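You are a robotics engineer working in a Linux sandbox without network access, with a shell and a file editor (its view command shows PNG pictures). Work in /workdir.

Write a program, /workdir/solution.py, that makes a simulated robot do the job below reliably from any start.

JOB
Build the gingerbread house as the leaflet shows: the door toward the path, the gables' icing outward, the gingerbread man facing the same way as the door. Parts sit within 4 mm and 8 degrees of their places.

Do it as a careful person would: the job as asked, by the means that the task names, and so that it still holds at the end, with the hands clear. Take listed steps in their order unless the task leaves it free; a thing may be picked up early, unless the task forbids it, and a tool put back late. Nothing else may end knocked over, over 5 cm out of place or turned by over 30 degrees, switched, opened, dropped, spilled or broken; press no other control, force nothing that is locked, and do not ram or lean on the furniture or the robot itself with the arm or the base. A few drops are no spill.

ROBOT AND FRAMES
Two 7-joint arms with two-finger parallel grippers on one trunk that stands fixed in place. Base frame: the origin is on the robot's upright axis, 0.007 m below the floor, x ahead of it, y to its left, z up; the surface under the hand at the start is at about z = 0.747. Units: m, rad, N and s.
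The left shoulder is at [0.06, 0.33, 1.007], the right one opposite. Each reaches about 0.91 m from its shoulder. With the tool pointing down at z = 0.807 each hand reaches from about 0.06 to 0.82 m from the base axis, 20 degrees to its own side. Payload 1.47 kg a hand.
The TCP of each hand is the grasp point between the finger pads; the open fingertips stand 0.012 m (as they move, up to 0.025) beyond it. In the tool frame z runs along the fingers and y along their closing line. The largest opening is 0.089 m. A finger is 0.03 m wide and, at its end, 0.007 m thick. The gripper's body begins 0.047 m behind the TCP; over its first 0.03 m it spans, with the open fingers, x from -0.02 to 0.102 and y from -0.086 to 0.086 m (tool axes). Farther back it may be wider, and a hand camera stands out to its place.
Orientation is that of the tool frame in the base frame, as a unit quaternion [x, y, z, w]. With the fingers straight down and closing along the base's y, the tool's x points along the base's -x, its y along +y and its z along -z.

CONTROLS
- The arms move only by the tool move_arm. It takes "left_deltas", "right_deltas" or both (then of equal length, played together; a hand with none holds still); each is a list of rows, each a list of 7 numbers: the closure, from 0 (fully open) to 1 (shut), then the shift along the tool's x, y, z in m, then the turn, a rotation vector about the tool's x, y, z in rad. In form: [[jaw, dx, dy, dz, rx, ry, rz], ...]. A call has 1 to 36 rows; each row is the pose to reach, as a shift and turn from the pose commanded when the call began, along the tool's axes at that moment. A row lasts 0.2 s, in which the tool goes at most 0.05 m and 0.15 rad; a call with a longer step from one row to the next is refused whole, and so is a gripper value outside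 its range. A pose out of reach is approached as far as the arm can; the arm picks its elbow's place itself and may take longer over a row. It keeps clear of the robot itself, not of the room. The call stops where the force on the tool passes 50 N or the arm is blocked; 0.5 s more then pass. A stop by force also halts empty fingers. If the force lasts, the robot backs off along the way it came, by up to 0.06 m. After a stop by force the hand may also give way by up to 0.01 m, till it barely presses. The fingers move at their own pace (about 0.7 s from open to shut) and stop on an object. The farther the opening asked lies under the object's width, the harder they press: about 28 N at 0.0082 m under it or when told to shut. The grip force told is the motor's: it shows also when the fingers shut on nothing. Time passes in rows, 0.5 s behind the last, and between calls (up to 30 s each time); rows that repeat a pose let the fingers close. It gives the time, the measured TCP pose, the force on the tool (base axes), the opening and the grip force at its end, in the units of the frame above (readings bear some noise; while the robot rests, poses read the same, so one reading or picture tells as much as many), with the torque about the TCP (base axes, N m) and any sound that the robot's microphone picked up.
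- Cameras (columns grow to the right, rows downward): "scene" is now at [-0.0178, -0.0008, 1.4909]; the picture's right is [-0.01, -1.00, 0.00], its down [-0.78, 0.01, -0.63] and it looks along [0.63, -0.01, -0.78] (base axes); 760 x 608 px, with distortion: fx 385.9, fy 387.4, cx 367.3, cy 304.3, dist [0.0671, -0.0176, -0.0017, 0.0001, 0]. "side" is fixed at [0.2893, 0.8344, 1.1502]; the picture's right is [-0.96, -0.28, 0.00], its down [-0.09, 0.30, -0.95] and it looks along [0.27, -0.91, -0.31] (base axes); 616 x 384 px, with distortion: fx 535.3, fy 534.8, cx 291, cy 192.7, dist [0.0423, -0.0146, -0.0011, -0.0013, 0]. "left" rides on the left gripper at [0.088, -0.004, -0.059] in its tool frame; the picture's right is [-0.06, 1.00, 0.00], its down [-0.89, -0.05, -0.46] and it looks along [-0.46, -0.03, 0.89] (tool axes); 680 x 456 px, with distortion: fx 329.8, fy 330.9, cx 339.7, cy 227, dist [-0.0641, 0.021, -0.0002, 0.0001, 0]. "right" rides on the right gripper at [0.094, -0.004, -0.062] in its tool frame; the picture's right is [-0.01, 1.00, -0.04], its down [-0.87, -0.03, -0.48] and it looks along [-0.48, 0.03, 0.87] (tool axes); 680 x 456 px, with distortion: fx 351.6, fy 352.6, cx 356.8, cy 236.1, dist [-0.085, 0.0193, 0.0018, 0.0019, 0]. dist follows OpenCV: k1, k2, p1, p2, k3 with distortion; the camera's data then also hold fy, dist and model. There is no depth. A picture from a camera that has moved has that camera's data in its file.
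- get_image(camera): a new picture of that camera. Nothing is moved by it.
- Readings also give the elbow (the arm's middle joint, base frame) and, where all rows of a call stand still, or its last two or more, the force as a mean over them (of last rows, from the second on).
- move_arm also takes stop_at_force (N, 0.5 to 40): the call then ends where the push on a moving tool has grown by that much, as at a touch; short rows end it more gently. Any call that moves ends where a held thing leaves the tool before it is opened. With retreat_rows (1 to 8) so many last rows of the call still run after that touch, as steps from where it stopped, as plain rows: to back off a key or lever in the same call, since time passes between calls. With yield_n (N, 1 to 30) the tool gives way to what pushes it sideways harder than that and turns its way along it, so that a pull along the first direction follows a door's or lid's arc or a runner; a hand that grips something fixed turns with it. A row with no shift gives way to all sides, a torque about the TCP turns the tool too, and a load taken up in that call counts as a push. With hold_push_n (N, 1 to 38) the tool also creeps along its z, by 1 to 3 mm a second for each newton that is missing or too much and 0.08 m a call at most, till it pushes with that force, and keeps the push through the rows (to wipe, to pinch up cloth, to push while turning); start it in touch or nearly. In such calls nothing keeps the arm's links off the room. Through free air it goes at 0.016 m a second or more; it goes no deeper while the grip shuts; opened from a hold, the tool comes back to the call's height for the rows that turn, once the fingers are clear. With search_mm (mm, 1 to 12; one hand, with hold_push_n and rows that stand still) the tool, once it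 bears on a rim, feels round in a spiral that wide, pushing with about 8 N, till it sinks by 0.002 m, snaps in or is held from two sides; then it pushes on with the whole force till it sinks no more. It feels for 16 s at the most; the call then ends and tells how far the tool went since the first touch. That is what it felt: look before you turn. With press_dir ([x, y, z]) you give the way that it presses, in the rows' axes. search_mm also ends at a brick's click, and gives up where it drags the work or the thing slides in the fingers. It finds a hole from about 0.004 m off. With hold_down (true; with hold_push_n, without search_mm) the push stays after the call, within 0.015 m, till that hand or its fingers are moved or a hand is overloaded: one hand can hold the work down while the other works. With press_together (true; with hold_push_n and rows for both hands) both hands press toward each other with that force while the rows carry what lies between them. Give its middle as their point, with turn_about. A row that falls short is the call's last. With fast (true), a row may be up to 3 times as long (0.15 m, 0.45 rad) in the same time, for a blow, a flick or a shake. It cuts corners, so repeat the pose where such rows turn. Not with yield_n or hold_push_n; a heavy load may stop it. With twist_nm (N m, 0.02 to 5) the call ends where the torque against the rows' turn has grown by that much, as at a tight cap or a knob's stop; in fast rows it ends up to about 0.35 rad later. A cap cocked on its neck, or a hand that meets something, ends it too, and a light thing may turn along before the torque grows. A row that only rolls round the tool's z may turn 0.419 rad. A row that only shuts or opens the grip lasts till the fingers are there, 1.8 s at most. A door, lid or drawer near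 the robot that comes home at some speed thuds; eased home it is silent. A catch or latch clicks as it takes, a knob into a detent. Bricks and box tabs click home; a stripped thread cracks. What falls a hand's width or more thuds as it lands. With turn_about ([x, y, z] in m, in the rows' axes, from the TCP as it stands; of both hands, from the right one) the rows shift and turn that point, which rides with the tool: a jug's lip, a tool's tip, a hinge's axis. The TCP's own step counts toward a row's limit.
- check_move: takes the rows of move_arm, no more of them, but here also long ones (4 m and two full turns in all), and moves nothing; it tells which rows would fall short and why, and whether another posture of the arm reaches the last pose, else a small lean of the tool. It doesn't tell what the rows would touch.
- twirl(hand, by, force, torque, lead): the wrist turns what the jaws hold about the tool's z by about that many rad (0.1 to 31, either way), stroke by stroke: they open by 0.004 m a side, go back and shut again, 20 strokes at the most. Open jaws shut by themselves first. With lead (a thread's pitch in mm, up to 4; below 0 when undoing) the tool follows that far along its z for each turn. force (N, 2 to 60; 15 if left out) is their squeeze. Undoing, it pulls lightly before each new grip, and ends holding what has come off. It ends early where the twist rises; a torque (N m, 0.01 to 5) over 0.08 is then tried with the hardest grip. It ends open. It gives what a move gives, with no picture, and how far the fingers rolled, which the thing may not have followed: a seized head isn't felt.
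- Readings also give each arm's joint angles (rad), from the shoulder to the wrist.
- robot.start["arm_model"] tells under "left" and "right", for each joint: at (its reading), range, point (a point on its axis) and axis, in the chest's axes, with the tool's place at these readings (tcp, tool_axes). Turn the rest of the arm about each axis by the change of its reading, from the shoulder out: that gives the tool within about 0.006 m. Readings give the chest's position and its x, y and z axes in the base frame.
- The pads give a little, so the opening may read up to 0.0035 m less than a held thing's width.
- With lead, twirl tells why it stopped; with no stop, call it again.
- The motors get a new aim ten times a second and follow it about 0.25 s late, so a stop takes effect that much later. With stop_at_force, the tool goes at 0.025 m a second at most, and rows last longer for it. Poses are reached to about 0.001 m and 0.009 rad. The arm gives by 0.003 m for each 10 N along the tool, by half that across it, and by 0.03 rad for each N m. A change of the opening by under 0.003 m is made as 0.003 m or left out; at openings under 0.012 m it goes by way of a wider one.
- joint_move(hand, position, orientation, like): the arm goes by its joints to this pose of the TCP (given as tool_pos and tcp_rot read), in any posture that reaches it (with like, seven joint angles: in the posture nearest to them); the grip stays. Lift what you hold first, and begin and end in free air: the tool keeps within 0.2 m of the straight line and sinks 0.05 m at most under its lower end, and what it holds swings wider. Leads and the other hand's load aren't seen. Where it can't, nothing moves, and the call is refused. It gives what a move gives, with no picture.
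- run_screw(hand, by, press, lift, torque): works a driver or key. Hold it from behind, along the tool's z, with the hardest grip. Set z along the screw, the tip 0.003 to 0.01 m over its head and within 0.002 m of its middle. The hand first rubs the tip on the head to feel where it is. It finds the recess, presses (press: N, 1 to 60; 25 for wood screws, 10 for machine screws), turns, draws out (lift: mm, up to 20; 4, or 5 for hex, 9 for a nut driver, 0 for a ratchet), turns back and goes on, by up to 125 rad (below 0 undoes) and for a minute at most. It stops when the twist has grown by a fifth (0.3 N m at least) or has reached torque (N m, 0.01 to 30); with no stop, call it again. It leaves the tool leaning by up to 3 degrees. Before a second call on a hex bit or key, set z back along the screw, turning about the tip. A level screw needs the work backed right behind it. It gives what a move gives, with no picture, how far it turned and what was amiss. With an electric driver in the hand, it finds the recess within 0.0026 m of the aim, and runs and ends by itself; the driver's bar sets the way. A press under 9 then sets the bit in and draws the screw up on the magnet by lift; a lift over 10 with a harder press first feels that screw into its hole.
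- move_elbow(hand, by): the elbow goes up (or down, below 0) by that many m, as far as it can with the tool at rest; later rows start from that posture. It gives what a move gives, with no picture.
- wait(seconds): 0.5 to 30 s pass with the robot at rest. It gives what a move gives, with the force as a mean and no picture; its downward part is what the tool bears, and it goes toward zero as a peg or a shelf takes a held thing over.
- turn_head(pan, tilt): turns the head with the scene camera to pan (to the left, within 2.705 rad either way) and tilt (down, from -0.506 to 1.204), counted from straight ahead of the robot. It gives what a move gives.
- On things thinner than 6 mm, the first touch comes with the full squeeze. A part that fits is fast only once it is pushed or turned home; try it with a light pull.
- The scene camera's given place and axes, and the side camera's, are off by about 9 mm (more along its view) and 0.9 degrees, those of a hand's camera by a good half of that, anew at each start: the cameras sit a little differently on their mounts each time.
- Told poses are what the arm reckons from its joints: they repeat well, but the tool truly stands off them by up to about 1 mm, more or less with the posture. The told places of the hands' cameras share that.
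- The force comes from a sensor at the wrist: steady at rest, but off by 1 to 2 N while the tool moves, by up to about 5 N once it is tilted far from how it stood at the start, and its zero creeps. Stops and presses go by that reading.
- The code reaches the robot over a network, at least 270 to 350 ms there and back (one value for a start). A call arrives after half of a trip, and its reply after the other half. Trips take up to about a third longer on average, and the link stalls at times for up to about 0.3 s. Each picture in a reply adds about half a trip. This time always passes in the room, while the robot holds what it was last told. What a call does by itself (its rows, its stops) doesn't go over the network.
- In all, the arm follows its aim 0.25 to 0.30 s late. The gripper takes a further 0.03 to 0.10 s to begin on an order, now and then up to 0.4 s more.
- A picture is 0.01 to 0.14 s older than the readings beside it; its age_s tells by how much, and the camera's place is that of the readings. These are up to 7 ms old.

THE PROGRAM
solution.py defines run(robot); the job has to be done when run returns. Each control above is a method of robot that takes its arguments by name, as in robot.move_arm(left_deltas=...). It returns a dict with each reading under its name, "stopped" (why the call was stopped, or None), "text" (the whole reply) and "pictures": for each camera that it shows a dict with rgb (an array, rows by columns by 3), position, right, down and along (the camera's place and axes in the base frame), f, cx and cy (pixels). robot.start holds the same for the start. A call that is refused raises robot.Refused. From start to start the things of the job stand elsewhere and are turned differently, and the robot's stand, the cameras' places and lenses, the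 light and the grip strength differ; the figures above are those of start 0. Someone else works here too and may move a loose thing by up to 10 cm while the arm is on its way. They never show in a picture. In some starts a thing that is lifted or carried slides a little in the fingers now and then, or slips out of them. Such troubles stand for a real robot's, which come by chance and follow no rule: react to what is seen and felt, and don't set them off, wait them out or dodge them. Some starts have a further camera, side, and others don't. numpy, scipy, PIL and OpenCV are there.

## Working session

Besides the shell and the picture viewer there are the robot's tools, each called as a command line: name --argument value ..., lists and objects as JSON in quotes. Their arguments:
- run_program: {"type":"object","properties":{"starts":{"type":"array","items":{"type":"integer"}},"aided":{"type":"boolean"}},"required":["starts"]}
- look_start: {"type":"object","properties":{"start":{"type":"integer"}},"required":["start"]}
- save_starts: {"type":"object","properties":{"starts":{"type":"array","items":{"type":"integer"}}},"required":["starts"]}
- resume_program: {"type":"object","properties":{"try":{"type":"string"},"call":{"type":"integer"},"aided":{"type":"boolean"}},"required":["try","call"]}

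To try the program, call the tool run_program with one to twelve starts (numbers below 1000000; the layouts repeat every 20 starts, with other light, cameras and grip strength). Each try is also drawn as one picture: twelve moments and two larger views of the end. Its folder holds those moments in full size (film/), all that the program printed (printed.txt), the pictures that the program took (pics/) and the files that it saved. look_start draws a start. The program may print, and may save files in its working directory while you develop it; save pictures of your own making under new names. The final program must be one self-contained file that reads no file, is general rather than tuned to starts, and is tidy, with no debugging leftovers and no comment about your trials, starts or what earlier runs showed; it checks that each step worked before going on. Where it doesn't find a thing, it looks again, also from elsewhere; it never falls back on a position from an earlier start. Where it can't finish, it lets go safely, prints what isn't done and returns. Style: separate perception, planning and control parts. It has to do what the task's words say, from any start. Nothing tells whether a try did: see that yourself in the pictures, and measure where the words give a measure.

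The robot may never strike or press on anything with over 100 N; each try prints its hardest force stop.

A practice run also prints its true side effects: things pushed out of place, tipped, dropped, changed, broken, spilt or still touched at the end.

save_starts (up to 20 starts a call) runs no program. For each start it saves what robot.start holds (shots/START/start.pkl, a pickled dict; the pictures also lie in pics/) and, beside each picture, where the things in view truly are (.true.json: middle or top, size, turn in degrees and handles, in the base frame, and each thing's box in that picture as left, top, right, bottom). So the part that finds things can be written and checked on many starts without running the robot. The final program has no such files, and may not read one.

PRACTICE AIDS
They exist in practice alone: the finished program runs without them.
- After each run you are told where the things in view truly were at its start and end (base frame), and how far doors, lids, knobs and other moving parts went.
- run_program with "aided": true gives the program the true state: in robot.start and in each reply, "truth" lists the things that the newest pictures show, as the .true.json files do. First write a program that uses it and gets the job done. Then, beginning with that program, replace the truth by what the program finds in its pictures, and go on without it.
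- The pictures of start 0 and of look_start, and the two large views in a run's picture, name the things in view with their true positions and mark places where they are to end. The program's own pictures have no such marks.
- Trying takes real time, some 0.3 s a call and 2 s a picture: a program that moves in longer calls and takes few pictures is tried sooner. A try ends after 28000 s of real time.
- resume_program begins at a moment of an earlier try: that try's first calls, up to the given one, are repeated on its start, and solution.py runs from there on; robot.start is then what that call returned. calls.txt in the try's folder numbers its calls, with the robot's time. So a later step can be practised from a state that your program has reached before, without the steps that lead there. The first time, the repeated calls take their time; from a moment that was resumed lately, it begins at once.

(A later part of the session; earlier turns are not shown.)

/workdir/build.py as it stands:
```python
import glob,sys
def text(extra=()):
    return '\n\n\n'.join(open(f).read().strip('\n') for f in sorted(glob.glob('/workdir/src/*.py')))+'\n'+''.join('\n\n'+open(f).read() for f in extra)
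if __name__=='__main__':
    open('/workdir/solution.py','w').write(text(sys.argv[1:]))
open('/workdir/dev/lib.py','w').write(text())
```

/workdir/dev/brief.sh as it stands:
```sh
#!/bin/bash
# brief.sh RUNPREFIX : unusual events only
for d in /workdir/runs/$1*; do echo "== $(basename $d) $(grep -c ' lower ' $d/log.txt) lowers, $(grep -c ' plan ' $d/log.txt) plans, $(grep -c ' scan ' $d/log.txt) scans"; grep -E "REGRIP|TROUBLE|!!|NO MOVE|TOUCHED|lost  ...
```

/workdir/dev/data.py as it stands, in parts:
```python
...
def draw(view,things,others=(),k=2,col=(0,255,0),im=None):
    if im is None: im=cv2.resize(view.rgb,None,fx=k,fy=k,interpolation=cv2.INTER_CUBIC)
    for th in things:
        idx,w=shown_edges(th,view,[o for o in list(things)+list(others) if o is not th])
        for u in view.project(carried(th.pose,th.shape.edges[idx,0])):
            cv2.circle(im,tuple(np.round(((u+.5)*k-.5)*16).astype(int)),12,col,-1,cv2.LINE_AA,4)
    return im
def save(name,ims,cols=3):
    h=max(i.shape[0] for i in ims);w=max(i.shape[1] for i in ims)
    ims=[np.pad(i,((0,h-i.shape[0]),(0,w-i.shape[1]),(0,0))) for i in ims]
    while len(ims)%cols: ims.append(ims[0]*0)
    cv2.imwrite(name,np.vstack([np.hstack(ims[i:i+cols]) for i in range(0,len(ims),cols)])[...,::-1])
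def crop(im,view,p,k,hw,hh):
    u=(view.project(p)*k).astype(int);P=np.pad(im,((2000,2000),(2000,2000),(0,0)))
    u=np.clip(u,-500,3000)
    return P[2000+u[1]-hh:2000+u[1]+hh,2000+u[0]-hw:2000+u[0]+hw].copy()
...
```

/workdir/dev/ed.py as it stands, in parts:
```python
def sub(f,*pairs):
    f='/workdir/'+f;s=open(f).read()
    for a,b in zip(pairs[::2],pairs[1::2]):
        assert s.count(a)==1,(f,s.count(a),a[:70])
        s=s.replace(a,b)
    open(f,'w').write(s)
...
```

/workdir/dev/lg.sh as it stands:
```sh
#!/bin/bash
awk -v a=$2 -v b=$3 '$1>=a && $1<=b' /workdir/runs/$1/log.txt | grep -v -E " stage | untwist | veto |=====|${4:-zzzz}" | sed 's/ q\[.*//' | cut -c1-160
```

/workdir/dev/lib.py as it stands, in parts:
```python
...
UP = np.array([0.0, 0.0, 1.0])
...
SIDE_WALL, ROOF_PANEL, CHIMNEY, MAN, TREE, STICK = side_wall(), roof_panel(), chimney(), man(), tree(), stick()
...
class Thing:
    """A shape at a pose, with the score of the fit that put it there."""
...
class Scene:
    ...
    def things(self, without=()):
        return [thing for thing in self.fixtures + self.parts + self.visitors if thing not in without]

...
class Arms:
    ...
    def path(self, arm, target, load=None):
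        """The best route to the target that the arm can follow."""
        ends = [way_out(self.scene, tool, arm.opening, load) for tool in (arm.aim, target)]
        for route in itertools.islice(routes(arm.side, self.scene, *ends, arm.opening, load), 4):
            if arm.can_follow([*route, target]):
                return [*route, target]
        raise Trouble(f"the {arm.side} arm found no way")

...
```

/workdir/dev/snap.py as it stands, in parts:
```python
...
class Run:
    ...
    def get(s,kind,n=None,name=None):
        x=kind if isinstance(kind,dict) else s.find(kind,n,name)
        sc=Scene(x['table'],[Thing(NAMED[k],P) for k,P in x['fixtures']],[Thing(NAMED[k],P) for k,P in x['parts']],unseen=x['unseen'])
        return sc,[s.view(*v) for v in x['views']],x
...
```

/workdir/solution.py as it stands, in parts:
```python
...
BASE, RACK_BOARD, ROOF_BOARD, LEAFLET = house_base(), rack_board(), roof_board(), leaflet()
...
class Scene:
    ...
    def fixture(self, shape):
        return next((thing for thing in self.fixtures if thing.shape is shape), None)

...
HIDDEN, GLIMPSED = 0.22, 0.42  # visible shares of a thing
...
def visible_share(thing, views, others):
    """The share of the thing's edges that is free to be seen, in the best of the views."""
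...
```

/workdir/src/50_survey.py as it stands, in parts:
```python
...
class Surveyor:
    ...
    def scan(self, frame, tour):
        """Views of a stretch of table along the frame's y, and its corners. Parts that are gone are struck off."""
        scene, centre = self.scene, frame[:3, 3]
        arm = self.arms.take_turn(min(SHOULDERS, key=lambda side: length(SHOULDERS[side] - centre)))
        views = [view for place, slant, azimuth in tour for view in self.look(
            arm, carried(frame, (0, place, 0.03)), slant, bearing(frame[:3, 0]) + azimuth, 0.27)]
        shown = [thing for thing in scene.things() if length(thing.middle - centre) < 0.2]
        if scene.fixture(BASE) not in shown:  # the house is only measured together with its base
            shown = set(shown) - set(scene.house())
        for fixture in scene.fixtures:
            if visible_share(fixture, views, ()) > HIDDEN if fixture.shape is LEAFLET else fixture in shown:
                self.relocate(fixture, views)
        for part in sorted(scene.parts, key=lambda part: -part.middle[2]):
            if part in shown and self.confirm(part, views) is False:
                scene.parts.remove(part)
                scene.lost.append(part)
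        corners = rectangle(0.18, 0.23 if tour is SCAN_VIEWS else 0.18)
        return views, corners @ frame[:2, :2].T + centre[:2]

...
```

run_program --starts '[123,124,125,126,127,128,129,130,131,132,133,142]'

```text
start 123: the program ran to its end; ended at 1702 s after 776 calls; force stops 0; side effects: none; picture: runs/045_start123/film.png
truly, at the start (base frame, m): house base middle [0.479, -0.007, 0.758], turned -80.0 degrees; door gable middle [0.507, 0.231, 0.808], turned -78.0 degrees; window gable middle [0.463, 0.243, 0.808], turned -85.0 degrees; side wall middle [0.352, 0.233, 0.789], turned 95.0 degrees; roof panel middle [0.398, -0.254, 0.769], turned 108.0 degrees; side wall middle [0.383, 0.243, 0.789], turned 102.0 degrees; roof panel middle [0.534, -0.207, 0.769], turned -85.0 degrees; gingerbread chimney middle [0.401, -0.367, 0.776], turned 51.0 degrees; gingerbread tree middle [0.303, 0.186, 0.792], turned 95.0 degrees; gingerbread man middle [0.313, 0.256, 0.789], turned 102.0 degrees; peppermint stick middle [0.462, -0.327, 0.783], turned 99.0 degrees; peppermint stick middle [0.562, -0.287, 0.783], turned -38.0 degrees; roof board middle [0.475, -0.263, 0.758], turned -82.0 degrees; gingerbread board middle [0.414, 0.239, 0.756], turned -85.0 degrees; gingerbread leaflet middle [0.775, -0.037, 0.879], turned -90.0 degrees
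truly, at the end (base frame, m): house base middle [0.479, -0.007, 0.758], turned -80.0 degrees; door gable middle [0.46, -0.01, 0.809], turned -79.0 degrees; window gable middle [0.557, 0.007, 0.809], turned 100.0 degrees; side wall middle [0.517, -0.047, 0.79], turned -169.0 degrees; roof panel middle [0.502, 0.036, 0.851], turned -80.0 degrees; side wall middle [0.5, 0.044, 0.79], turned -170.0 degrees; roof panel middle [0.516, -0.039, 0.851], turned 100.0 degrees; gingerbread chimney middle [0.509, -0.001, 0.883], turned -80.0 degrees; gingerbread tree middle [0.433, 0.079, 0.793], turned -80.0 degrees; gingerbread man middle [0.466, -0.103, 0.79], turned -80.0 degrees; peppermint stick middle [0.414, -0.055, 0.784], turned 40.0 degrees; peppermint stick middle [0.401, 0.016, 0.784], turned 94.0 degrees; gingerbread board middle [0.413, 0.239, 0.756], turned -85.0 degrees; roof board middle [0.475, -0.263, 0.758], turned -82.0 degrees
side wall: it does not go in
peppermint stick: it has slid too far in the fingers
The gingerbread house is built.

start 124: the program ran to its end; ended at 1204 s after 528 calls; force stops 0; side effects: none; picture: runs/045_start124/film.png
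truly, at the start (base frame, m): house base middle [0.626, -0.066, 0.759], turned -92.0 degrees; door gable middle [0.593, 0.197, 0.808], turned 76.0 degrees; window gable middle [0.656, 0.182, 0.808], turned 77.0 degrees; side wall middle [0.485, 0.224, 0.79], turned 76.0 degrees; roof panel middle [0.469, -0.283, 0.769], turned -93.0 degrees; side wall middle [0.537, 0.211, 0.79], turned 75.0 degrees; roof panel middle [0.617, -0.286, 0.769], turned 83.0 degrees; gingerbread chimney middle [0.429, -0.452, 0.76], turned -162.0 degrees; gingerbread tree middle [0.423, 0.196, 0.793], turned 76.0 degrees; gingerbread man middle [0.443, 0.277, 0.79], turned 76.0 degrees; peppermint stick middle [0.525, -0.392, 0.783], turned 140.0 degrees; peppermint stick middle [0.616, -0.37, 0.783], turned 81.0 degrees; gingerbread board middle [0.545, 0.209, 0.757], turned -104.0 degrees; roof board middle [0.553, -0.323, 0.758], turned -93.0 degrees
truly, at the end (base frame, m): house base middle [0.626, -0.066, 0.759], turned -92.0 degrees; door gable middle [0.606, -0.065, 0.809], turned -92.0 degrees; window gable middle [0.705, -0.068, 0.809], turned 88.0 degrees; side wall middle [0.655, -0.113, 0.791], turned -1.0 degrees; roof panel middle [0.655, -0.105, 0.852], turned 88.0 degrees; side wall middle [0.658, -0.02, 0.791], turned 178.0 degrees; roof panel middle [0.657, -0.029, 0.852], turned 88.0 degrees; gingerbread chimney middle [0.656, -0.066, 0.883], turned -92.0 degrees; gingerbread tree middle [0.599, 0.027, 0.794], turned -91.0 degrees; gingerbread man middle [0.593, -0.157, 0.791], turned -92.0 degrees; peppermint stick middle [0.555, -0.027, 0.784], turned 31.0 degrees; peppermint stick middle [0.552, -0.099, 0.784], turned -93.0 degrees; roof board middle [0.553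, -0.323, 0.758], turned -93.0 degrees
The gingerbread house is built.

start 125: the program ran to its end; ended at 1279 s after 555 calls; force stops 0; side effects: none; picture: runs/045_start125/film.png
truly, at the start (base frame, m): house base middle [0.48, 0.036, 0.749], turned -80.0 degrees; door gable middle [0.51, 0.266, 0.798], turned 96.0 degrees; window gable middle [0.445, 0.259, 0.798], turned 96.0 degrees; side wall middle [0.334, 0.246, 0.78], turned 96.0 degrees; roof panel middle [0.366, -0.233, 0.759], turned 6.0 degrees; side wall middle [0.388, 0.253, 0.78], turned 96.0 degrees; roof panel middle [0.502, -0.195, 0.759], turned -108.0 degrees; gingerbread chimney middle [0.285, -0.335, 0.753], turned -175.0 degrees; gingerbread tree middle [0.286, 0.199, 0.783], turned -84.0 degrees; gingerbread man middle [0.295, 0.284, 0.78], turned -85.0 degrees; peppermint stick middle [0.428, -0.31, 0.773], turned -159.0 degrees; peppermint stick middle [0.507, -0.293, 0.773], turned 121.0 degrees; roof board middle [0.441, -0.231, 0.748], turned -84.0 degrees; gingerbread board middle [0.396, 0.253, 0.747], turned -84.0 degrees; gingerbread leaflet middle [0.744, 0.022, 0.869], turned -79.0 degrees
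truly, at the end (base frame, m): house base middle [0.48, 0.036, 0.749], turned -80.0 degrees; door gable middle [0.461, 0.033, 0.799], turned -80.0 degrees; window gable middle [0.559, 0.05, 0.799], turned 100.0 degrees; side wall middle [0.502, 0.087, 0.781], turned 10.0 degrees; roof panel middle [0.518, 0.004, 0.842], turned 100.0 degrees; side wall middle [0.518, -0.004, 0.781], turned -170.0 degrees; roof panel middle [0.504, 0.079, 0.842], turned -80.0 degrees; gingerbread chimney middle [0.511, 0.042, 0.873], turned -80.0 degrees; gingerbread tree middle [0.436, 0.122, 0.784], turned 100.0 degrees; gingerbread man middle [0.467, -0.059, 0.781], turned -81.0 degrees; peppermint stick middle [0.403, 0.06, 0.774], turned -48.0 degrees; peppermint stick middle [0.415, -0.011, 0.774], turned -59.0 degrees; gingerbread board middle [0.396, 0.253, 0.747], turned -84.0 degrees; roof board middle [0.441, -0.231, 0.748], turned -84.0 degrees
The gingerbread house is built.

start 126: the program ran to its end; ended at 1423 s after 596 calls; force stops 0; side effects: none; picture: runs/045_start126/film.png
truly, at the start (base frame, m): house base middle [0.492, -0.096, 0.76], turned -101.0 degrees; door gable middle [0.558, 0.147, 0.81], turned -90.0 degrees; window gable middle [0.478, 0.148, 0.81], turned -90.0 degrees; side wall middle [0.381, 0.146, 0.791], turned 90.0 degrees; roof panel middle [0.371, -0.37, 0.771], turned 22.0 degrees; side wall middle [0.435, 0.147, 0.791], turned 90.0 degrees; roof panel middle [0.517, -0.346, 0.771], turned -56.0 degrees; gingerbread chimney middle [0.306, -0.442, 0.778], turned 145.0 degrees; gingerbread tree middle [0.328, 0.104, 0.794], turned 90.0 degrees; gingerbread man middle [0.328, 0.188, 0.791], turned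 90.0 degrees; peppermint stick middle [0.412, -0.452, 0.785], turned 169.0 degrees; peppermint stick middle [0.506, -0.435, 0.785], turned 98.0 degrees; gingerbread board middle [0.443, 0.147, 0.758], turned -90.0 degrees; roof board middle [0.415, -0.371, 0.76], turned -90.0 degrees; gingerbread leaflet middle [0.764, -0.158, 0.881], turned -83.0 degrees
truly, at the end (base frame, m): house base middle [0.492, -0.096, 0.76], turned -101.0 degrees; door gable middle [0.473, -0.092, 0.811], turned -101.0 degrees; window gable middle [0.57, -0.112, 0.811], turned 78.0 degrees; side wall middle [0.512, -0.148, 0.792], turned -11.0 degrees; roof panel middle [0.516, -0.14, 0.853], turned 79.0 degrees; side wall middle [0.531, -0.057, 0.792], turned 168.0 degrees; roof panel middle [0.53, -0.065, 0.853], turned -101.0 degrees; gingerbread chimney middle [0.522, -0.102, 0.885], turned -101.0 degrees; gingerbread tree middle [0.481, -0.001, 0.795], turned -101.0 degrees; gingerbread man middle [0.445, -0.181, 0.792], turned -101.0 degrees; peppermint stick middle [0.429, -0.046, 0.786], turned 38.0 degrees; peppermint stick middle [0.414, -0.117, 0.786], turned -74.0 degrees; roof board middle [0.415, -0.371, 0.76], turned -90.0 degrees
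door gable: the part slipped out of the fingers
roof panel: the part slipped out of the fingers
roof panel: it is not where it was
The gingerbread house is built.

start 127: the program ran to its end; ended at 1181 s after 515 calls; force stops 0; side effects: none; picture: runs/045_start127/film.png
truly, at the start (base frame, m): house base middle [0.541, -0.064, 0.758], turned -100.0 degrees; door gable middle [0.492, 0.188, 0.808], turned 78.0 degrees; window gable middle [0.576, 0.181, 0.808], turned 82.0 degrees; side wall middle [0.4, 0.205, 0.789], turned 82.0 degrees; roof panel middle [0.423, -0.292, 0.769], turned -77.0 degrees; side wall middle [0.454, 0.197, 0.789], turned -99.0 degrees; roof panel middle [0.58, -0.411, 0.769], turned -143.0 degrees; gingerbread chimney middle [0.35, -0.433, 0.776], turned -43.0 degrees; gingerbread tree middle [0.342, 0.17, 0.792], turned 82.0 degrees; gingerbread man middle [0.353, 0.254, 0.789], turned 82.0 degrees; peppermint stick middle [0.411, -0.421, 0.783], turned 130.0 degrees; peppermint stick middle [0.498, -0.46, 0.783], turned -25.0 degrees; gingerbread leaflet middle [0.802, -0.139, 0.879], turned -86.0 degrees; gingerbread board middle [0.462, 0.196, 0.756], turned -98.0 degrees; roof board middle [0.45, -0.371, 0.758], turned -102.0 degrees
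truly, at the end (base frame, m): house base middle [0.541, -0.065, 0.758], turned -100.0 degrees; door gable middle [0.522, -0.062, 0.809], turned -100.0 degrees; window gable middle [0.619, -0.078, 0.809], turned 80.0 degrees; side wall middle [0.562, -0.115, 0.79], turned -9.0 degrees; roof panel middle [0.564, -0.107, 0.851], turned 80.0 degrees; side wall middle [0.579, -0.024, 0.79], turned -10.0 degrees; roof panel middle [0.578, -0.033, 0.851], turned 80.0 degrees; gingerbread chimney middle [0.57, -0.07, 0.883], turned 80.0 degrees; gingerbread tree middle [0.527, 0.031, 0.793], turned -100.0 degrees; gingerbread man middle [0.496, -0.15, 0.79], turned -100.0 degrees; peppermint stick middle [0.476, -0.017, 0.784], turned 2.0 degrees; peppermint stick middle [0.463, -0.088, 0.784], turned 131.0 degrees; roof board middle [0.45, -0.371, 0.758], turned -102.0 degrees
The gingerbread house is built.

start 128: the program ran to its end; ended at 1278 s after 568 calls; force stops 0; side effects: none; picture: runs/045_start128/film.png
truly, at the start (base frame, m): house base middle [0.529, 0.058, 0.742], turned 5.0 degrees; door gable middle [0.585, 0.342, 0.792], turned -64.0 degrees; window gable middle [0.562, 0.317, 0.792], turned -63.0 degrees; side wall middle [0.444, 0.264, 0.773], turned 115.0 degrees; roof panel middle [0.456, -0.168, 0.753], turned -38.0 degrees; side wall middle [0.493, 0.287, 0.773], turned 115.0 degrees; roof panel middle [0.609, -0.147, 0.753], turned 22.0 degrees; gingerbread chimney middle [0.397, -0.276, 0.76], turned 117.0 degrees; gingerbread tree middle [0.367, 0.264, 0.776], turned 116.0 degrees; gingerbread man middle [0.414, 0.204, 0.773], turned 115.0 degrees; peppermint stick middle [0.52, -0.279, 0.767], turned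 170.0 degrees; peppermint stick middle [0.57, -0.272, 0.767], turned -168.0 degrees; roof board middle [0.491, -0.208, 0.742], turned -75.0 degrees; gingerbread board middle [0.5, 0.291, 0.74], turned -65.0 degrees; gingerbread leaflet middle [0.82, -0.028, 0.863], turned -93.0 degrees
truly, at the end (base frame, m): house base middle [0.529, 0.058, 0.742], turned 5.0 degrees; door gable middle [0.531, 0.039, 0.793], turned 6.0 degrees; window gable middle [0.521, 0.137, 0.793], turned -175.0 degrees; side wall middle [0.573, 0.092, 0.774], turned 95.0 degrees; roof panel middle [0.488, 0.085, 0.835], turned 5.0 degrees; side wall middle [0.48, 0.083, 0.774], turned 95.0 degrees; roof panel middle [0.564, 0.091, 0.835], turned 5.0 degrees; gingerbread chimney middle [0.526, 0.088, 0.866], turned 5.0 degrees; gingerbread tree middle [0.44, 0.019, 0.777], turned 6.0 degrees; gingerbread man middle [0.624, 0.037, 0.774], turned 5.0 degrees; peppermint stick middle [0.5, -0.017, 0.768], turned 173.0 degrees; peppermint stick middle [0.572, -0.011, 0.768], turned 100.0 degrees; gingerbread board middle [0.5, 0.291, 0.74], turned -65.0 degrees
The gingerbread house is built.

start 129: the program ran to its end; ended at 1261 s after 543 calls; force stops 0; side effects: none; picture: runs/045_start129/film.png
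truly, at the start (base frame, m): house base middle [0.516, -0.011, 0.743], turned -94.0 degrees; door gable middle [0.467, 0.232, 0.793], turned 99.0 degrees; window gable middle [0.507, 0.231, 0.793], turned 90.0 degrees; side wall middle [0.356, 0.215, 0.774], turned 99.0 degrees; roof panel middle [0.417, -0.262, 0.754], turned 87.0 degrees; side wall middle [0.392, 0.212, 0.774], turned 102.0 degrees; roof panel middle [0.593, -0.267, 0.754], turned -110.0 degrees; gingerbread chimney middle [0.384, -0.346, 0.761], turned 111.0 degrees; gingerbread tree middle [0.31, 0.165, 0.777], turned 100.0 degrees; gingerbread man middle [0.297, 0.248, 0.774], turned -81.0 degrees; peppermint stick middle [0.48, -0.346, 0.768], turned 24.0 degrees; peppermint stick middle [0.559, -0.352, 0.768], turned 125.0 degrees; gingerbread board middle [0.417, 0.224, 0.741], turned -81.0 degrees; roof board middle [0.491, -0.287, 0.743], turned -84.0 degrees; gingerbread leaflet middle [0.773, 0.0, 0.864], turned -90.0 degrees
truly, at the end (base frame, m): house base middle [0.516, -0.011, 0.743], turned -94.0 degrees; door gable middle [0.497, -0.011, 0.794], turned -94.0 degrees; window gable middle [0.596, -0.017, 0.794], turned 86.0 degrees; side wall middle [0.55, 0.033, 0.775], turned 176.0 degrees; roof panel middle [0.544, -0.051, 0.836], turned -93.0 degrees; side wall middle [0.543, -0.06, 0.775], turned 176.0 degrees; roof panel middle [0.551, 0.024, 0.836], turned -93.0 degrees; gingerbread chimney middle [0.547, -0.014, 0.867], turned -93.0 degrees; gingerbread tree middle [0.492, 0.082, 0.778], turned -94.0 degrees; gingerbread man middle [0.48, -0.101, 0.775], turned -94.0 degrees; peppermint stick middle [0.446, 0.029, 0.769], turned -111.0 degrees; peppermint stick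 middle [0.442, -0.043, 0.769], turned -95.0 degrees; roof board middle [0.491, -0.287, 0.743], turned -84.0 degrees; gingerbread board middle [0.417, 0.224, 0.741], turned -81.0 degrees
roof panel: it is not where it was
The gingerbread house is built.

start 130: the program ran to its end; ended at 1196 s after 566 calls; force stops 0; side effects: none; picture: runs/045_start130/film.png
truly, at the start (base frame, m): house base middle [0.647, -0.023, 0.757], turned -76.0 degrees; door gable middle [0.582, 0.233, 0.806], turned 101.0 degrees; window gable middle [0.646, 0.245, 0.806], turned 101.0 degrees; side wall middle [0.472, 0.212, 0.788], turned 101.0 degrees; roof panel middle [0.548, -0.27, 0.767], turned 54.0 degrees; side wall middle [0.526, 0.222, 0.788], turned 101.0 degrees; roof panel middle [0.689, -0.249, 0.767], turned 108.0 degrees; gingerbread chimney middle [0.574, -0.412, 0.774], turned 57.0 degrees; gingerbread tree middle [0.413, 0.243, 0.791], turned 101.0 degrees; gingerbread man middle [0.428, 0.161, 0.788], turned 99.0 degrees; peppermint stick middle [0.63, -0.391, 0.781], turned 173.0 degrees; peppermint stick middle [0.693, -0.359, 0.781], turned 48.0 degrees; gingerbread board middle [0.533, 0.223, 0.755], turned -79.0 degrees; roof board middle [0.627, -0.31, 0.756], turned -72.0 degrees
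truly, at the end (base frame, m): house base middle [0.647, -0.023, 0.757], turned -76.0 degrees; door gable middle [0.628, -0.028, 0.807], turned -76.0 degrees; window gable middle [0.724, -0.004, 0.807], turned 104.0 degrees; side wall middle [0.688, -0.06, 0.789], turned 14.0 degrees; roof panel middle [0.687, -0.053, 0.85], turned 104.0 degrees; side wall middle [0.665, 0.029, 0.789], turned -166.0 degrees; roof panel middle [0.666, 0.021, 0.85], turned 104.0 degrees; gingerbread chimney middle [0.676, -0.016, 0.881], turned 104.0 degrees; gingerbread tree middle [0.596, 0.06, 0.792], turned -76.0 degrees; gingerbread man middle [0.64, -0.12, 0.789], turned -77.0 degrees; peppermint stick middle [0.585, -0.075, 0.782], turned 136.0 degrees; peppermint stick middle [0.568, -0.005, 0.782], turned -93.0 degrees
The gingerbread house is built.

start 131: the program ran to its end; ended at 1208 s after 530 calls; force stops 0; side effects: none; picture: runs/045_start131/film.png
truly, at the start (base frame, m): house base middle [0.514, -0.006, 0.761], turned -100.0 degrees; door gable middle [0.587, 0.221, 0.81], turned -101.0 degrees; window gable middle [0.523, 0.234, 0.81], turned -101.0 degrees; side wall middle [0.413, 0.256, 0.792], turned 79.0 degrees; roof panel middle [0.389, -0.214, 0.771], turned 3.0 degrees; side wall middle [0.466, 0.245, 0.792], turned 79.0 degrees; roof panel middle [0.519, -0.251, 0.771], turned 161.0 degrees; gingerbread chimney middle [0.321, -0.289, 0.778], turned 48.0 degrees; gingerbread tree middle [0.353, 0.225, 0.795], turned -98.0 degrees; gingerbread man middle [0.37, 0.307, 0.792], turned -102.0 degrees; peppermint stick middle [0.434, -0.309, 0.785], turned 111.0 degrees; peppermint stick middle [0.495, -0.331, 0.785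], turned 161.0 degrees; gingerbread board middle [0.474, 0.244, 0.759], turned -101.0 degrees; roof board middle [0.429, -0.26, 0.76], turned -97.0 degrees
truly, at the end (base frame, m): house base middle [0.514, -0.006, 0.761], turned -100.0 degrees; door gable middle [0.495, -0.003, 0.811], turned -100.0 degrees; window gable middle [0.592, -0.021, 0.811], turned 80.0 degrees; side wall middle [0.553, 0.034, 0.793], turned 170.0 degrees; roof panel middle [0.551, 0.025, 0.854], turned 80.0 degrees; side wall middle [0.536, -0.057, 0.793], turned 169.0 degrees; roof panel middle [0.538, -0.05, 0.854], turned -100.0 degrees; gingerbread chimney middle [0.544, -0.012, 0.885], turned -100.0 degrees; gingerbread tree middle [0.501, 0.089, 0.796], turned 80.0 degrees; gingerbread man middle [0.468, -0.092, 0.793], turned -101.0 degrees; peppermint stick middle [0.45, 0.042, 0.786], turned -77.0 degrees; peppermint stick middle [0.437, -0.028, 0.786], turned -33.0 degrees; roof board middle [0.429, -0.26, 0.76], turned -97.0 degrees; gingerbread board middle [0.474, 0.244, 0.759], turned -101.0 degrees; red t-shirt middle [0.382, -0.829, 0.781], its own corners (two of the hem, then the upper outer ends) [[0.461, -0.834, 0.75], [0.388, -0.834, 0.75], [0.345, -0.725, 0.75], [0.428, -0.912, 0.75]], the middle of its top edge [0.301, -0.797, 0.754], 21% lying open
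The gingerbread house is built.

start 132: the program ran to its end; ended at 1200 s after 508 calls; force stops 0; side effects: none; picture: runs/045_start132/film.png
truly, at the start (base frame, m): house base middle [0.498, 0.056, 0.744], turned -110.0 degrees; door gable middle [0.47, 0.32, 0.794], turned 97.0 degrees; window gable middle [0.534, 0.328, 0.794], turned 98.0 degrees; side wall middle [0.358, 0.307, 0.775], turned -84.0 degrees; roof panel middle [0.415, -0.154, 0.755], turned 72.0 degrees; side wall middle [0.412, 0.313, 0.775], turned 97.0 degrees; roof panel middle [0.626, -0.261, 0.754], turned 27.0 degrees; gingerbread chimney middle [0.392, -0.261, 0.762], turned -23.0 degrees; gingerbread tree middle [0.311, 0.259, 0.778], turned 97.0 degrees; gingerbread man middle [0.301, 0.342, 0.775], turned -80.0 degrees; peppermint stick middle [0.449, -0.263, 0.769], turned -9.0 degrees; peppermint stick middle [0.526, -0.273, 0.769], turned 174.0 degrees; roof board middle [0.477, -0.213, 0.744], turned -97.0 degrees; gingerbread board middle [0.42, 0.314, 0.742], turned -83.0 degrees; gingerbread leaflet middle [0.763, 0.116, 0.865], turned -90.0 degrees
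truly, at the end (base frame, m): house base middle [0.498, 0.056, 0.744], turned -110.0 degrees; door gable middle [0.48, 0.063, 0.795], turned -110.0 degrees; window gable middle [0.573, 0.03, 0.795], turned 70.0 degrees; side wall middle [0.543, 0.09, 0.776], turned -20.0 degrees; roof panel middle [0.54, 0.082, 0.837], turned -110.0 degrees; side wall middle [0.511, 0.002, 0.776], turned 160.0 degrees; roof panel middle [0.514, 0.011, 0.837], turned 70.0 degrees; gingerbread chimney middle [0.526, 0.046, 0.868], turned 70.0 degrees; gingerbread tree middle [0.501, 0.154, 0.779], turned -110.0 degrees; gingerbread man middle [0.439, -0.02, 0.776], turned -110.0 degrees; peppermint stick middle [0.442, 0.115, 0.77], turned 70.0 degrees; peppermint stick middle [0.417, 0.047, 0.77], turned -36.0 degrees; gingerbread board middle [0.42, 0.314, 0.742], turned -83.0 degrees
The gingerbread house is built.

start 133: the program ran to its end; ended at 1256 s after 547 calls; force stops 0; side effects: none; picture: runs/045_start133/film.png
truly, at the start (base frame, m): house base middle [0.599, 0.057, 0.749], turned -92.0 degrees; door gable middle [0.526, 0.283, 0.799], turned 93.0 degrees; window gable middle [0.573, 0.29, 0.799], turned -90.0 degrees; side wall middle [0.414, 0.278, 0.78], turned 93.0 degrees; roof panel middle [0.417, -0.146, 0.76], turned 27.0 degrees; side wall middle [0.443, 0.293, 0.78], turned 106.0 degrees; roof panel middle [0.571, -0.183, 0.76], turned 91.0 degrees; gingerbread chimney middle [0.466, -0.261, 0.767], turned -138.0 degrees; gingerbread tree middle [0.363, 0.234, 0.783], turned 91.0 degrees; gingerbread man middle [0.359, 0.318, 0.78], turned 93.0 degrees; peppermint stick middle [0.515, -0.298, 0.774], turned 151.0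 degrees; peppermint stick middle [0.57, -0.304, 0.774], turned 20.0 degrees; gingerbread board middle [0.476, 0.281, 0.747], turned -87.0 degrees; roof board middle [0.511, -0.22, 0.749], turned -93.0 degrees
truly, at the end (base frame, m): house base middle [0.599, 0.057, 0.749], turned -92.0 degrees; door gable middle [0.58, 0.057, 0.8], turned -92.0 degrees; window gable middle [0.678, 0.053, 0.8], turned 88.0 degrees; side wall middle [0.628, 0.009, 0.781], turned -2.0 degrees; roof panel middle [0.631, 0.093, 0.842], turned 88.0 degrees; side wall middle [0.631, 0.102, 0.781], turned 178.0 degrees; roof panel middle [0.628, 0.017, 0.842], turned -92.0 degrees; gingerbread chimney middle [0.63, 0.055, 0.874], turned 88.0 degrees; gingerbread tree middle [0.573, 0.151, 0.784], turned -92.0 degrees; gingerbread man middle [0.566, -0.035, 0.781], turned -92.0 degrees; peppermint stick middle [0.528, 0.096, 0.775], turned -38.0 degrees; peppermint stick middle [0.526, 0.024, 0.775], turned -169.0 degrees; gingerbread board middle [0.476, 0.281, 0.747], turned -87.0 degrees
roof panel: it is not where it was
The gingerbread house is built.

start 142: the program ran to its end; ended at 1209 s after 537 calls; force stops 0; side effects: none; picture: runs/045_start142/film.png
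truly, at the start (base frame, m): house base middle [0.646, 0.046, 0.759], turned -101.0 degrees; door gable middle [0.607, 0.282, 0.808], turned 81.0 degrees; window gable middle [0.693, 0.278, 0.808], turned 88.0 degrees; side wall middle [0.516, 0.284, 0.79], turned 88.0 degrees; roof panel middle [0.497, -0.177, 0.769], turned 60.0 degrees; side wall middle [0.57, 0.282, 0.79], turned 88.0 degrees; roof panel middle [0.645, -0.218, 0.769], turned 70.0 degrees; gingerbread chimney middle [0.446, -0.232, 0.776], turned 60.0 degrees; gingerbread tree middle [0.465, 0.328, 0.793], turned 88.0 degrees; gingerbread man middle [0.462, 0.244, 0.79], turned 88.0 degrees; peppermint stick middle [0.555, -0.246, 0.783], turned -109.0 degrees; peppermint stick middle [0.606, -0.279, 0.783], turned 56.0 degrees; roof board middle [0.566, -0.215, 0.758], turned -112.0 degrees; gingerbread board middle [0.578, 0.282, 0.757], turned -92.0 degrees
truly, at the end (base frame, m): house base middle [0.646, 0.046, 0.759], turned -101.0 degrees; door gable middle [0.627, 0.05, 0.809], turned -101.0 degrees; window gable middle [0.724, 0.032, 0.809], turned 79.0 degrees; side wall middle [0.668, -0.006, 0.791], turned -11.0 degrees; roof panel middle [0.683, 0.078, 0.852], turned 79.0 degrees; side wall middle [0.685, 0.086, 0.791], turned -11.0 degrees; roof panel middle [0.669, 0.003, 0.852], turned -101.0 degrees; gingerbread chimney middle [0.676, 0.041, 0.883], turned -101.0 degrees; gingerbread tree middle [0.634, 0.142, 0.794], turned -100.0 degrees; gingerbread man middle [0.599, -0.039, 0.791], turned -101.0 degrees; peppermint stick middle [0.569, 0.024, 0.784], turned -34.0 degrees; peppermint stick middle [0.582, 0.095, 0.784], turned -78.0 degrees
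The gingerbread house is built.
```

```bash
cd /workdir; dev/brief.sh 045; n=$(grep -m1 "does not go in" runs/045_start123/log.txt | cut -d' ' -f1); dev/lg.sh 045_start123 $((n-85)) $((n+5)) 'base True|anchor' | cut -c1-130 | head -48
```

```text
== 045_start123 28 lowers, 14 plans, 6 scans
189 412 TROUBLE the right arm found no way
   x2
310 634 TROUBLE it does not go in
665 1459 TROUBLE it has slid too far in the fingers
== 045_start124 11 lowers, 11 plans, 3 scans
223 486 TROUBLE the right arm found no way
   x2
270 591 TROUBLE the left arm found no way
   x2
== 045_start125 12 lowers, 11 plans, 4 scans
== 045_start126 10 lowers, 13 plans, 6 scans
122 266 TROUBLE the part slipped out of the fingers
   x2
343 799 TROUBLE it is not where it was
369 845 scan [ 372.1 -370.2 748. ] 8 lost ['roof panel']
== 045_start127 12 lowers, 11 plans, 3 scans
== 045_start128 12 lowers, 11 plans, 5 scans
== 045_start129 11 lowers, 12 plans, 4 scans
249 554 TROUBLE it is not where it was
274 592 scan [ 416.7 -261.9 731.2] 8 lost ['roof panel']
== 045_start130 12 lowers, 11 plans, 4 scans
226 478 TROUBLE the right arm found no way
   x6
== 045_start131 11 lowers, 11 plans, 4 scans
== 045_start132 11 lowers, 11 plans, 3 scans
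== 045_start133 12 lowers, 12 plans, 4 scans
282 638 TROUBLE it is not where it was
307 673 scan [ 570.8 -182.7 737.1] 8 lost ['roof panel']
== 045_start142 11 lowers, 11 plans, 4 scans
226 482 refit side wall 1 1.05 [ 0.1 -0.1 -0. ][-0.3 -0.1 0.1] tilt 1.1
228 487 close True 0.0076 21.5
231 502 carry ok [489.7 98.9 861.5]
235 507 hand 2 0.62 [ 0. -0. 0.2][ 0. -0.1 0.1] tilt 0.3
239 513 hand 2 0.74 [-0.5 0.2 1.2][-0. -0.2 0.6] tilt 0.3
242 521 hand 2 0.80 [-0.1 0.3 -0.2][-0. 0. 0.4] tilt 0.2
245 526 hand 2 0.76 [-0.3 0.1 -0.1][-0.1 -0. 0.2] tilt 0.3
247 533 lower 10.4 err [-0. 1.4 10.4][ 0.7 -0. 0.1]
250 535 hand 2 0.78 [-0.2 0. 0.1][0. 0.1 0.1] tilt 0.2
252 542 lower 10.5 err [-0.7 0.5 10.5][0.2 0.2 0.3]
255 543 hand 2 0.81 [-0.2 0. -0. ][ 0.1 0. -0. ] tilt 0.3
257 550 lower 12.3 err [ 0. -0.3 12.3][-0.1 0. 0. ]
260 551 hand 2 0.79 [-0.1 0. 0.1][-0. 0. 0.] tilt 0.2
262 558 lower 12.3 err [-0.5 -0.3 12.3][-0.1 -0. 0. ]
265 559 hand 2 0.84 [-0. 0. 0.][0. 0. 0.] tilt 0.2
267 566 lower 10.4 err [-0.1 1.2 10.4][-0. -0. 0.1]
270 568 hand 2 0.84 [-0.1 -0. 0. ][ 0.1 -0. -0. ] tilt 0.1
272 574 lower 10.4 err [ 0.1 0.3 10.4][-0. 0.1 0. ]
275 576 hand 2 0.84 [-0.1 -0. 0. ][ 0. -0. -0.1] tilt 0.4
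277 583 lower 11.7 err [ 0.4 0.3 11.7][-0.2 -0.5 -0. ]
280 584 hand 2 0.83 [-0. 0. -0.][-0. 0. -0.] tilt 0.2
282 591 lower 11.8 err [ 0.5 0.2 11.8][-0.1 0. -0.1]
285 592 hand 2 0.81 [-0. -0. 0.1][-0. 0. 0.] tilt 0.2
287 599 lower 10.0 err [-0.6 0.4 10. ][-0.1 0.1 -0. ]
290 601 hand 2 0.88 [-0. -0. 0.][ 0. 0. -0.] tilt 0.2
292 608 lower 10.0 err [-0.3 -0.7 10. ][-0. 0.2 -0.1]
295 609 hand 2 0.90 [-0.1 0. 0. ][ 0. -0. -0.] tilt 0.2
297 616 lower 11.8 err [-0.7 0. 11.8][-0. 0.2 -0.1]
300 618 hand 2 0.75 [-0. 0. -0.][-0. -0. 0.] tilt 0.2
302 624 lower 9.2 err [-0. 1.2 9.2][ 0.1 -0.4 0.2]
305 626 hand 2 0.84 [ 0.1 -0. -0. ][-0. 0.1 0.1] tilt 0.3
307 633 lower 10.1 err [-0.3 1.1 10.1][ 0.3 0.1 -0. ]
310 634 hand 2 0.82 [ 0.1 -0. -0. ][-0. 0. 0.] tilt 0.2
310 634 TROUBLE it does not go in
```

```bash
cd /workdir && dev/lg.sh 045_start123 120 224 'base True|anchor|hand 2|icing' | cut -c1-130 | tail -22; dev/lg.sh 045_start123 311 400 'base True|anchor|icing|fixture' | cut -c1-130 | head -32; cat > /tmp/t6.py <<'E'
import sys;sys.path.insert(0,'/workdir/dev')
from snap import *
r=Run('045_start123')
ims=[]
for n in (250,295):
    x=next(s for s in r.snaps if s['n']==n and s['kind']=='hand');print(x.keys())
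    sc,views,_=r.get(x)
    th=Thing(SIDE_WALL,x.get('found',x.get('pose')))
    for v in views:
        ims.append(crop(draw(v,[th],sc.things(),k=3),v,th.middle-0.02*UP,3,330,260))
save('/tmp/a.png',ims,2)
E
python3 /tmp/t6.py
```

```text
137 282 plan left window gable w8 pen0.0 cost 0.0 tilt 0>0 from [463.2 243.3 807.4] 9s
141 295 refit window gable 1 1.04 [ 0.2 -0.2 -0. ][-0.2 0.1 0.3] tilt 0.2
143 298 refit window gable 1 1.11 [ 0.3 0. -0. ][-0.2 0. -0.1] tilt 0.2
145 303 close True 0.0076 20.3
149 321 carry ok [557.1 7.6 890.2]
159 339 lower 9.3 err [-0.1 0.3 9.3][ 0.1 -0.2 0. ]
164 349 lower -0.4 err [-0.3 -0.2 -0.4][0.1 0. 0.1]
173 364 refit window gable 2 1.24 [-0. 1.1 -0.6][-0.3 -0.1 0.4] tilt 0.3
173 364 refit door gable 2 1.15 [-0.4 -0.9 -0.4][-0. -0. 0.2] tilt 0.1
174 364 plan left side wall w8 pen0.0 cost 0.4 tilt 1>0 from [351.4 232.5 788.9] 12s
177 376 refit side wall 1 0.81 [0.3 0.1 0. ][-0.1 0. -0.1] tilt 0.6
179 379 refit side wall 1 0.88 [-0.2 -0.2 -0. ][-0. 0.1 -0.1] tilt 0.6
181 384 close True 0.0079 21.7
185 412 carry ok [ 526.3 -102.3 860.8]
189 412 TROUBLE the right arm found no way
193 412 TROUBLE the right arm found no way
209 448 lower 0.9 err [ 0.5 -0.7 0.9][ 0.1 -0.2 0.1]
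220 471 refit side wall 2 1.18 [ 0.5 -0.7 -0.5][ 0.2 -0.2 0.6] tilt 0.3
220 471 refit door gable 2 1.16 [ 0.1 -0.4 0.2][-0.1 -0. 0.1] tilt 0.1
220 471 refit window gable 2 0.99 [-0.3 -0.1 0.1][ 0. -0.1 -0. ] tilt 0.3
221 471 plan left side wall w8 pen0.0 cost 0.0 tilt 0>0 from [383.1 242.8 789. ] 13s
224 479 refit side wall 1 0.99 [ 0.4 -0.6 0. ][-0.6 0.1 0.1] tilt 0.8
317 662 carry ok [609.9 121.1 849.4]
321 667 hand 2 0.73 [ 0.2 -0.1 -0.1][-0.1 -0.1 -0.2] tilt 0.3
325 672 hand 2 0.68 [ 0.2 0. -0.2][-0. -0.1 -0. ] tilt 0.3
327 680 lower 0.9 err [-0.7 -0.7 0.9][-0.1 -0.1 -0.1]
357 725 refit window gable 8 1.05 [-0.9 0.2 -0.9][ 0.3 0. -0.7] tilt 0.0
357 725 refit side wall 8 0.95 [ 0.4 0.5 -0.8][-0.1 0.3 0.1] tilt 0.2
357 725 refit side wall 8 0.96 [ 0.2 -1.4 -0.4][-0.2 0. -1.4] tilt 0.2
357 725 scan [610. 120. 746.2] 8 lost []
358 725 plan left side wall w8 pen0.0 cost 0.0 tilt 0>0 from [611.1 120.9 779.8] 6s
361 733 refit side wall 1 0.79 [ 0.2 0.1 -0. ][ 0.4 -0.1 0.2] tilt 0.2
363 736 refit side wall 1 0.85 [ 0.1 0.2 -0. ][ 0.5 -0. 0. ] tilt 0.7
365 742 close True 0.0076 21.8
368 753 carry ok [490.4 99.2 862.5]
372 759 hand 2 0.70 [-0.6 -0. 1.3][ 0. -0.3 0.4] tilt 0.1
376 765 hand 2 0.72 [-0. -0. 0.1][-0. -0.1 -0. ] tilt 0.2
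379 772 hand 2 0.76 [-0.1 0.2 -0.2][-0.1 0.1 0.4] tilt 0.3
382 776 hand 2 0.83 [-1. 0.2 0. ][-0.1 0.3 0.4] tilt 0.5
384 786 lower -0.0 err [-1.2 0.7 -0. ][0.2 0.3 0.3]
393 802 refit side wall 2 1.21 [ 0.9 1.6 -1.3][-0.5 0.2 -0.4] tilt 0.6
393 802 refit door gable 2 1.06 [ 1.1 -7.2 -1.4][ 6.9 0.3 -0.8] tilt 7.0
dict_keys(['kind', 'n', 'table', 'unseen', 'fixtures', 'parts', 'views', 'truth', 'name', 'pose', 'tool', 'edges'])
dict_keys(['kind', 'n', 'table', 'unseen', 'fixtures', 'parts', 'views', 'truth', 'name', 'pose', 'tool', 'edges'])
```

View /tmp/a.png

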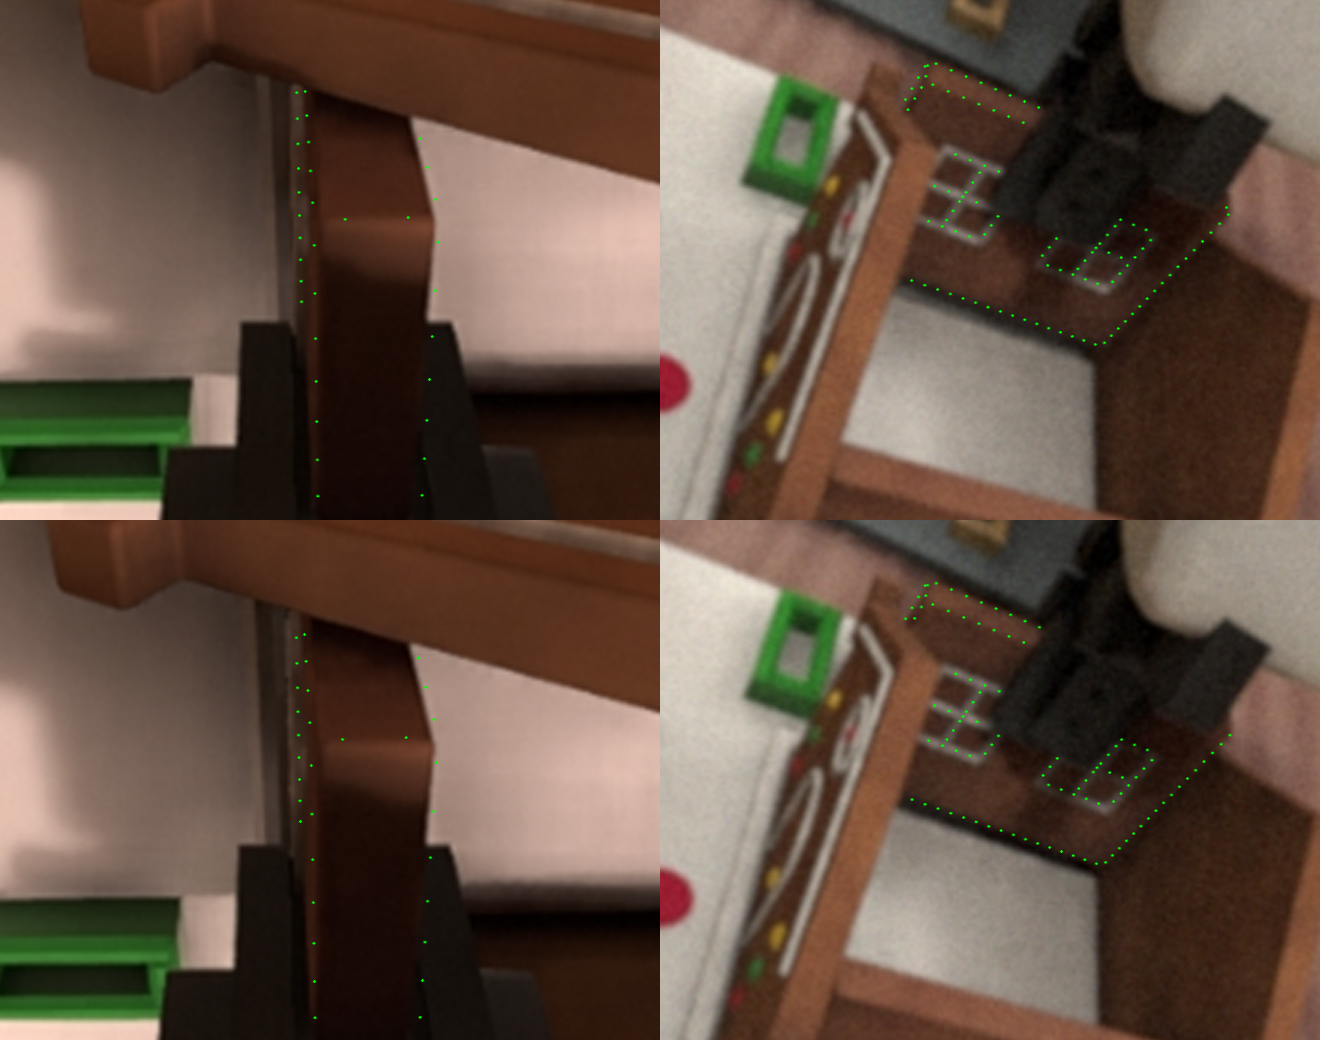

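```bash
cd /workdir && dev/lg.sh 045_start123 393 425 'base True|anchor|icing|fixture' | cut -c1-130 | head -14
```

```text
393 802 refit side wall 2 1.21 [ 0.9 1.6 -1.3][-0.5 0.2 -0.4] tilt 0.6
393 802 refit door gable 2 1.06 [ 1.1 -7.2 -1.4][ 6.9 0.3 -0.8] tilt 7.0
418 841 refit door gable 8 1.17 [ 0. -5.9 -0.3][ 7. 0.1 -0.4] tilt 7.1
418 841 refit window gable 8 1.15 [ 0.2 -0.8 0.7][-0.1 -0. 0.1] tilt 0.1
418 841 refit side wall 8 1.10 [-0.6 -0.5 0.6][-0.1 -0.2 -0.3] tilt 0.1
418 841 refit side wall 8 1.14 [-0.8 -0.7 0.8][ 0.3 -0.2 -0.1] tilt 0.2
418 841 scan [499.7 44.3 754.4] 8 lost []
419 841 plan left door gable w8 pen0.0 cost 0.0 tilt 7>0 from [454.5 -11.4 808.4] 5s
422 849 refit door gable 1 1.13 [-0.2 -0.2 0. ][ 0.1 0.1 -0. ] tilt 7.2
424 852 refit door gable 1 1.10 [-0. 0.2 -0. ][0.4 0.1 0. ] tilt 7.6
```

```bash
cd /workdir && python3 - <<'E'
import sys;sys.path.insert(0,'dev')
from ed import *
sub('src/50_survey.py',
'''            if visible_share(fixture, views, ()) > HIDDEN if fixture.shape is LEAFLET else fixture in shown:
''','''            if fixture in shown or (fixture.shape is LEAFLET and visible_share(fixture, views, ()) > HIDDEN):
''')
E
python3 build.py && python3 dev/lint.py && python3 -c "import solution" && wc -l solution.py && cmp <(cat src/*.py) solution.py; grep -n -i -E "truth|pickle|open\(['\"f]|imwrite|debug|todo|start [0-9]|layout|_wrap|time\.sleep|print\(" solution.py | cut -c1-150; grep -n "#" solution.py | grep -v "====" | cut -c1-140 | sed 's/.*# /# /' | head -70; cp -r src dev/old/src_046; md5sum solution.py
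```

```text
unknown attrs {'Refused', 'check_move', 'joint_move', 'get_image', 'move_arm', 'turn_head'}
unknown names set()
unused {'_', 'run'}
long []
2431 solution.py
/dev/fd/63 solution.py differ: byte 26484, line 602
2227:            print(f"{STEPS[step][0].name}: it cannot be gripped where it seems to be")
2239:            print(f"{move.part.shape.name}: {trouble}")
2422:        print("Not in place: " + ", ".join(undone) if undone else "The gingerbread house is built.")
2430:        print(f"Stopped: {trouble}.")
# Geometry
# Models of the things and the gripper
# lays a plate's drawing into its x-z plane, the iced face toward -y
# frames for closing along a part's x and its z
# heights over the table
# the share of its edges that pictures can be expected to show
# point, direction, and the normals of the two faces
# convex pieces, as planes
# the last of the edges, which are white lines
# the shape without its icing
# colour -> points and normals
# turns that change nothing
# turns that change only the decoration
# turns that nearly keep the outline
# sides it can be set down on
# other sides it can rest on
# too wide for the jaws, but for the wedge of foot and slope
# The leaflet's steps, with the places in the frame of the base, whose path runs toward -y.
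# The scene
# how often it could not be taken where it seemed to be
# a hand that waits over the table, and what it holds
# missing parts, as they were last seen
# sightings of parts that the fingers did not bear out
# how high things may stand that have not been found
# Perception: fitting models to the edges in pictures
# the relative change of brightness per pixel that counts as half an edge
# scores of a fit
# visible shares of a thing
# its told pose in the tool frame
# how it shows white things
# Perception: colours and icing
# pale is white in any light or shade
# Perception: searching for things
# values are kept as small whole numbers, in this unit
# the means take the totals' memory
# The stages of a search: the cell's size, how far a part is tipped from a side it rests on (None: upright),
# and how high over the table it may lie.
# it faces the robot, and its print has frames that look like its edges
# Perception: measuring things that are roughly known
# the hand that holds a part cannot tell how far it has slid
# Planning: paths and viewpoints
# how far the tool stands back from a grip, before and after it
# enough to leave a rack, groove or cup
# costs
# Planning: grips and moves
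# of all its rolls, the level one suits the fingers best
# Control
# an opening so far under a part's width holds it without breaking it
# the width of what it holds
# count on past half a turn
# the joints stick a little, so one reading moves the aim only part of the way
# The job: looking
# Viewpoints round the base, as the wrist's roll, the slant, the side and the distance.
# Viewpoints over a stretch of table, as the place along it, the slant and the side.
# the house is only measured together with its base
# nothing better has turned up
# The job: building
# for the first look; the cameras then measure it
# moves for one step
# Shifts (along and across the part) to try, in turn, when it lands on a rim.
# the part in the fingers, with its pose in the tool frame
# the moves made for each step; None where there was none to make
74224f7dee00bd3a59d0f09975789619  solution.py
```

```bash
cd /workdir && diff <(cat src/*.py) solution.py | head
```

```text
602d601
< 
1285a1285
> 
1496d1495
< 
```

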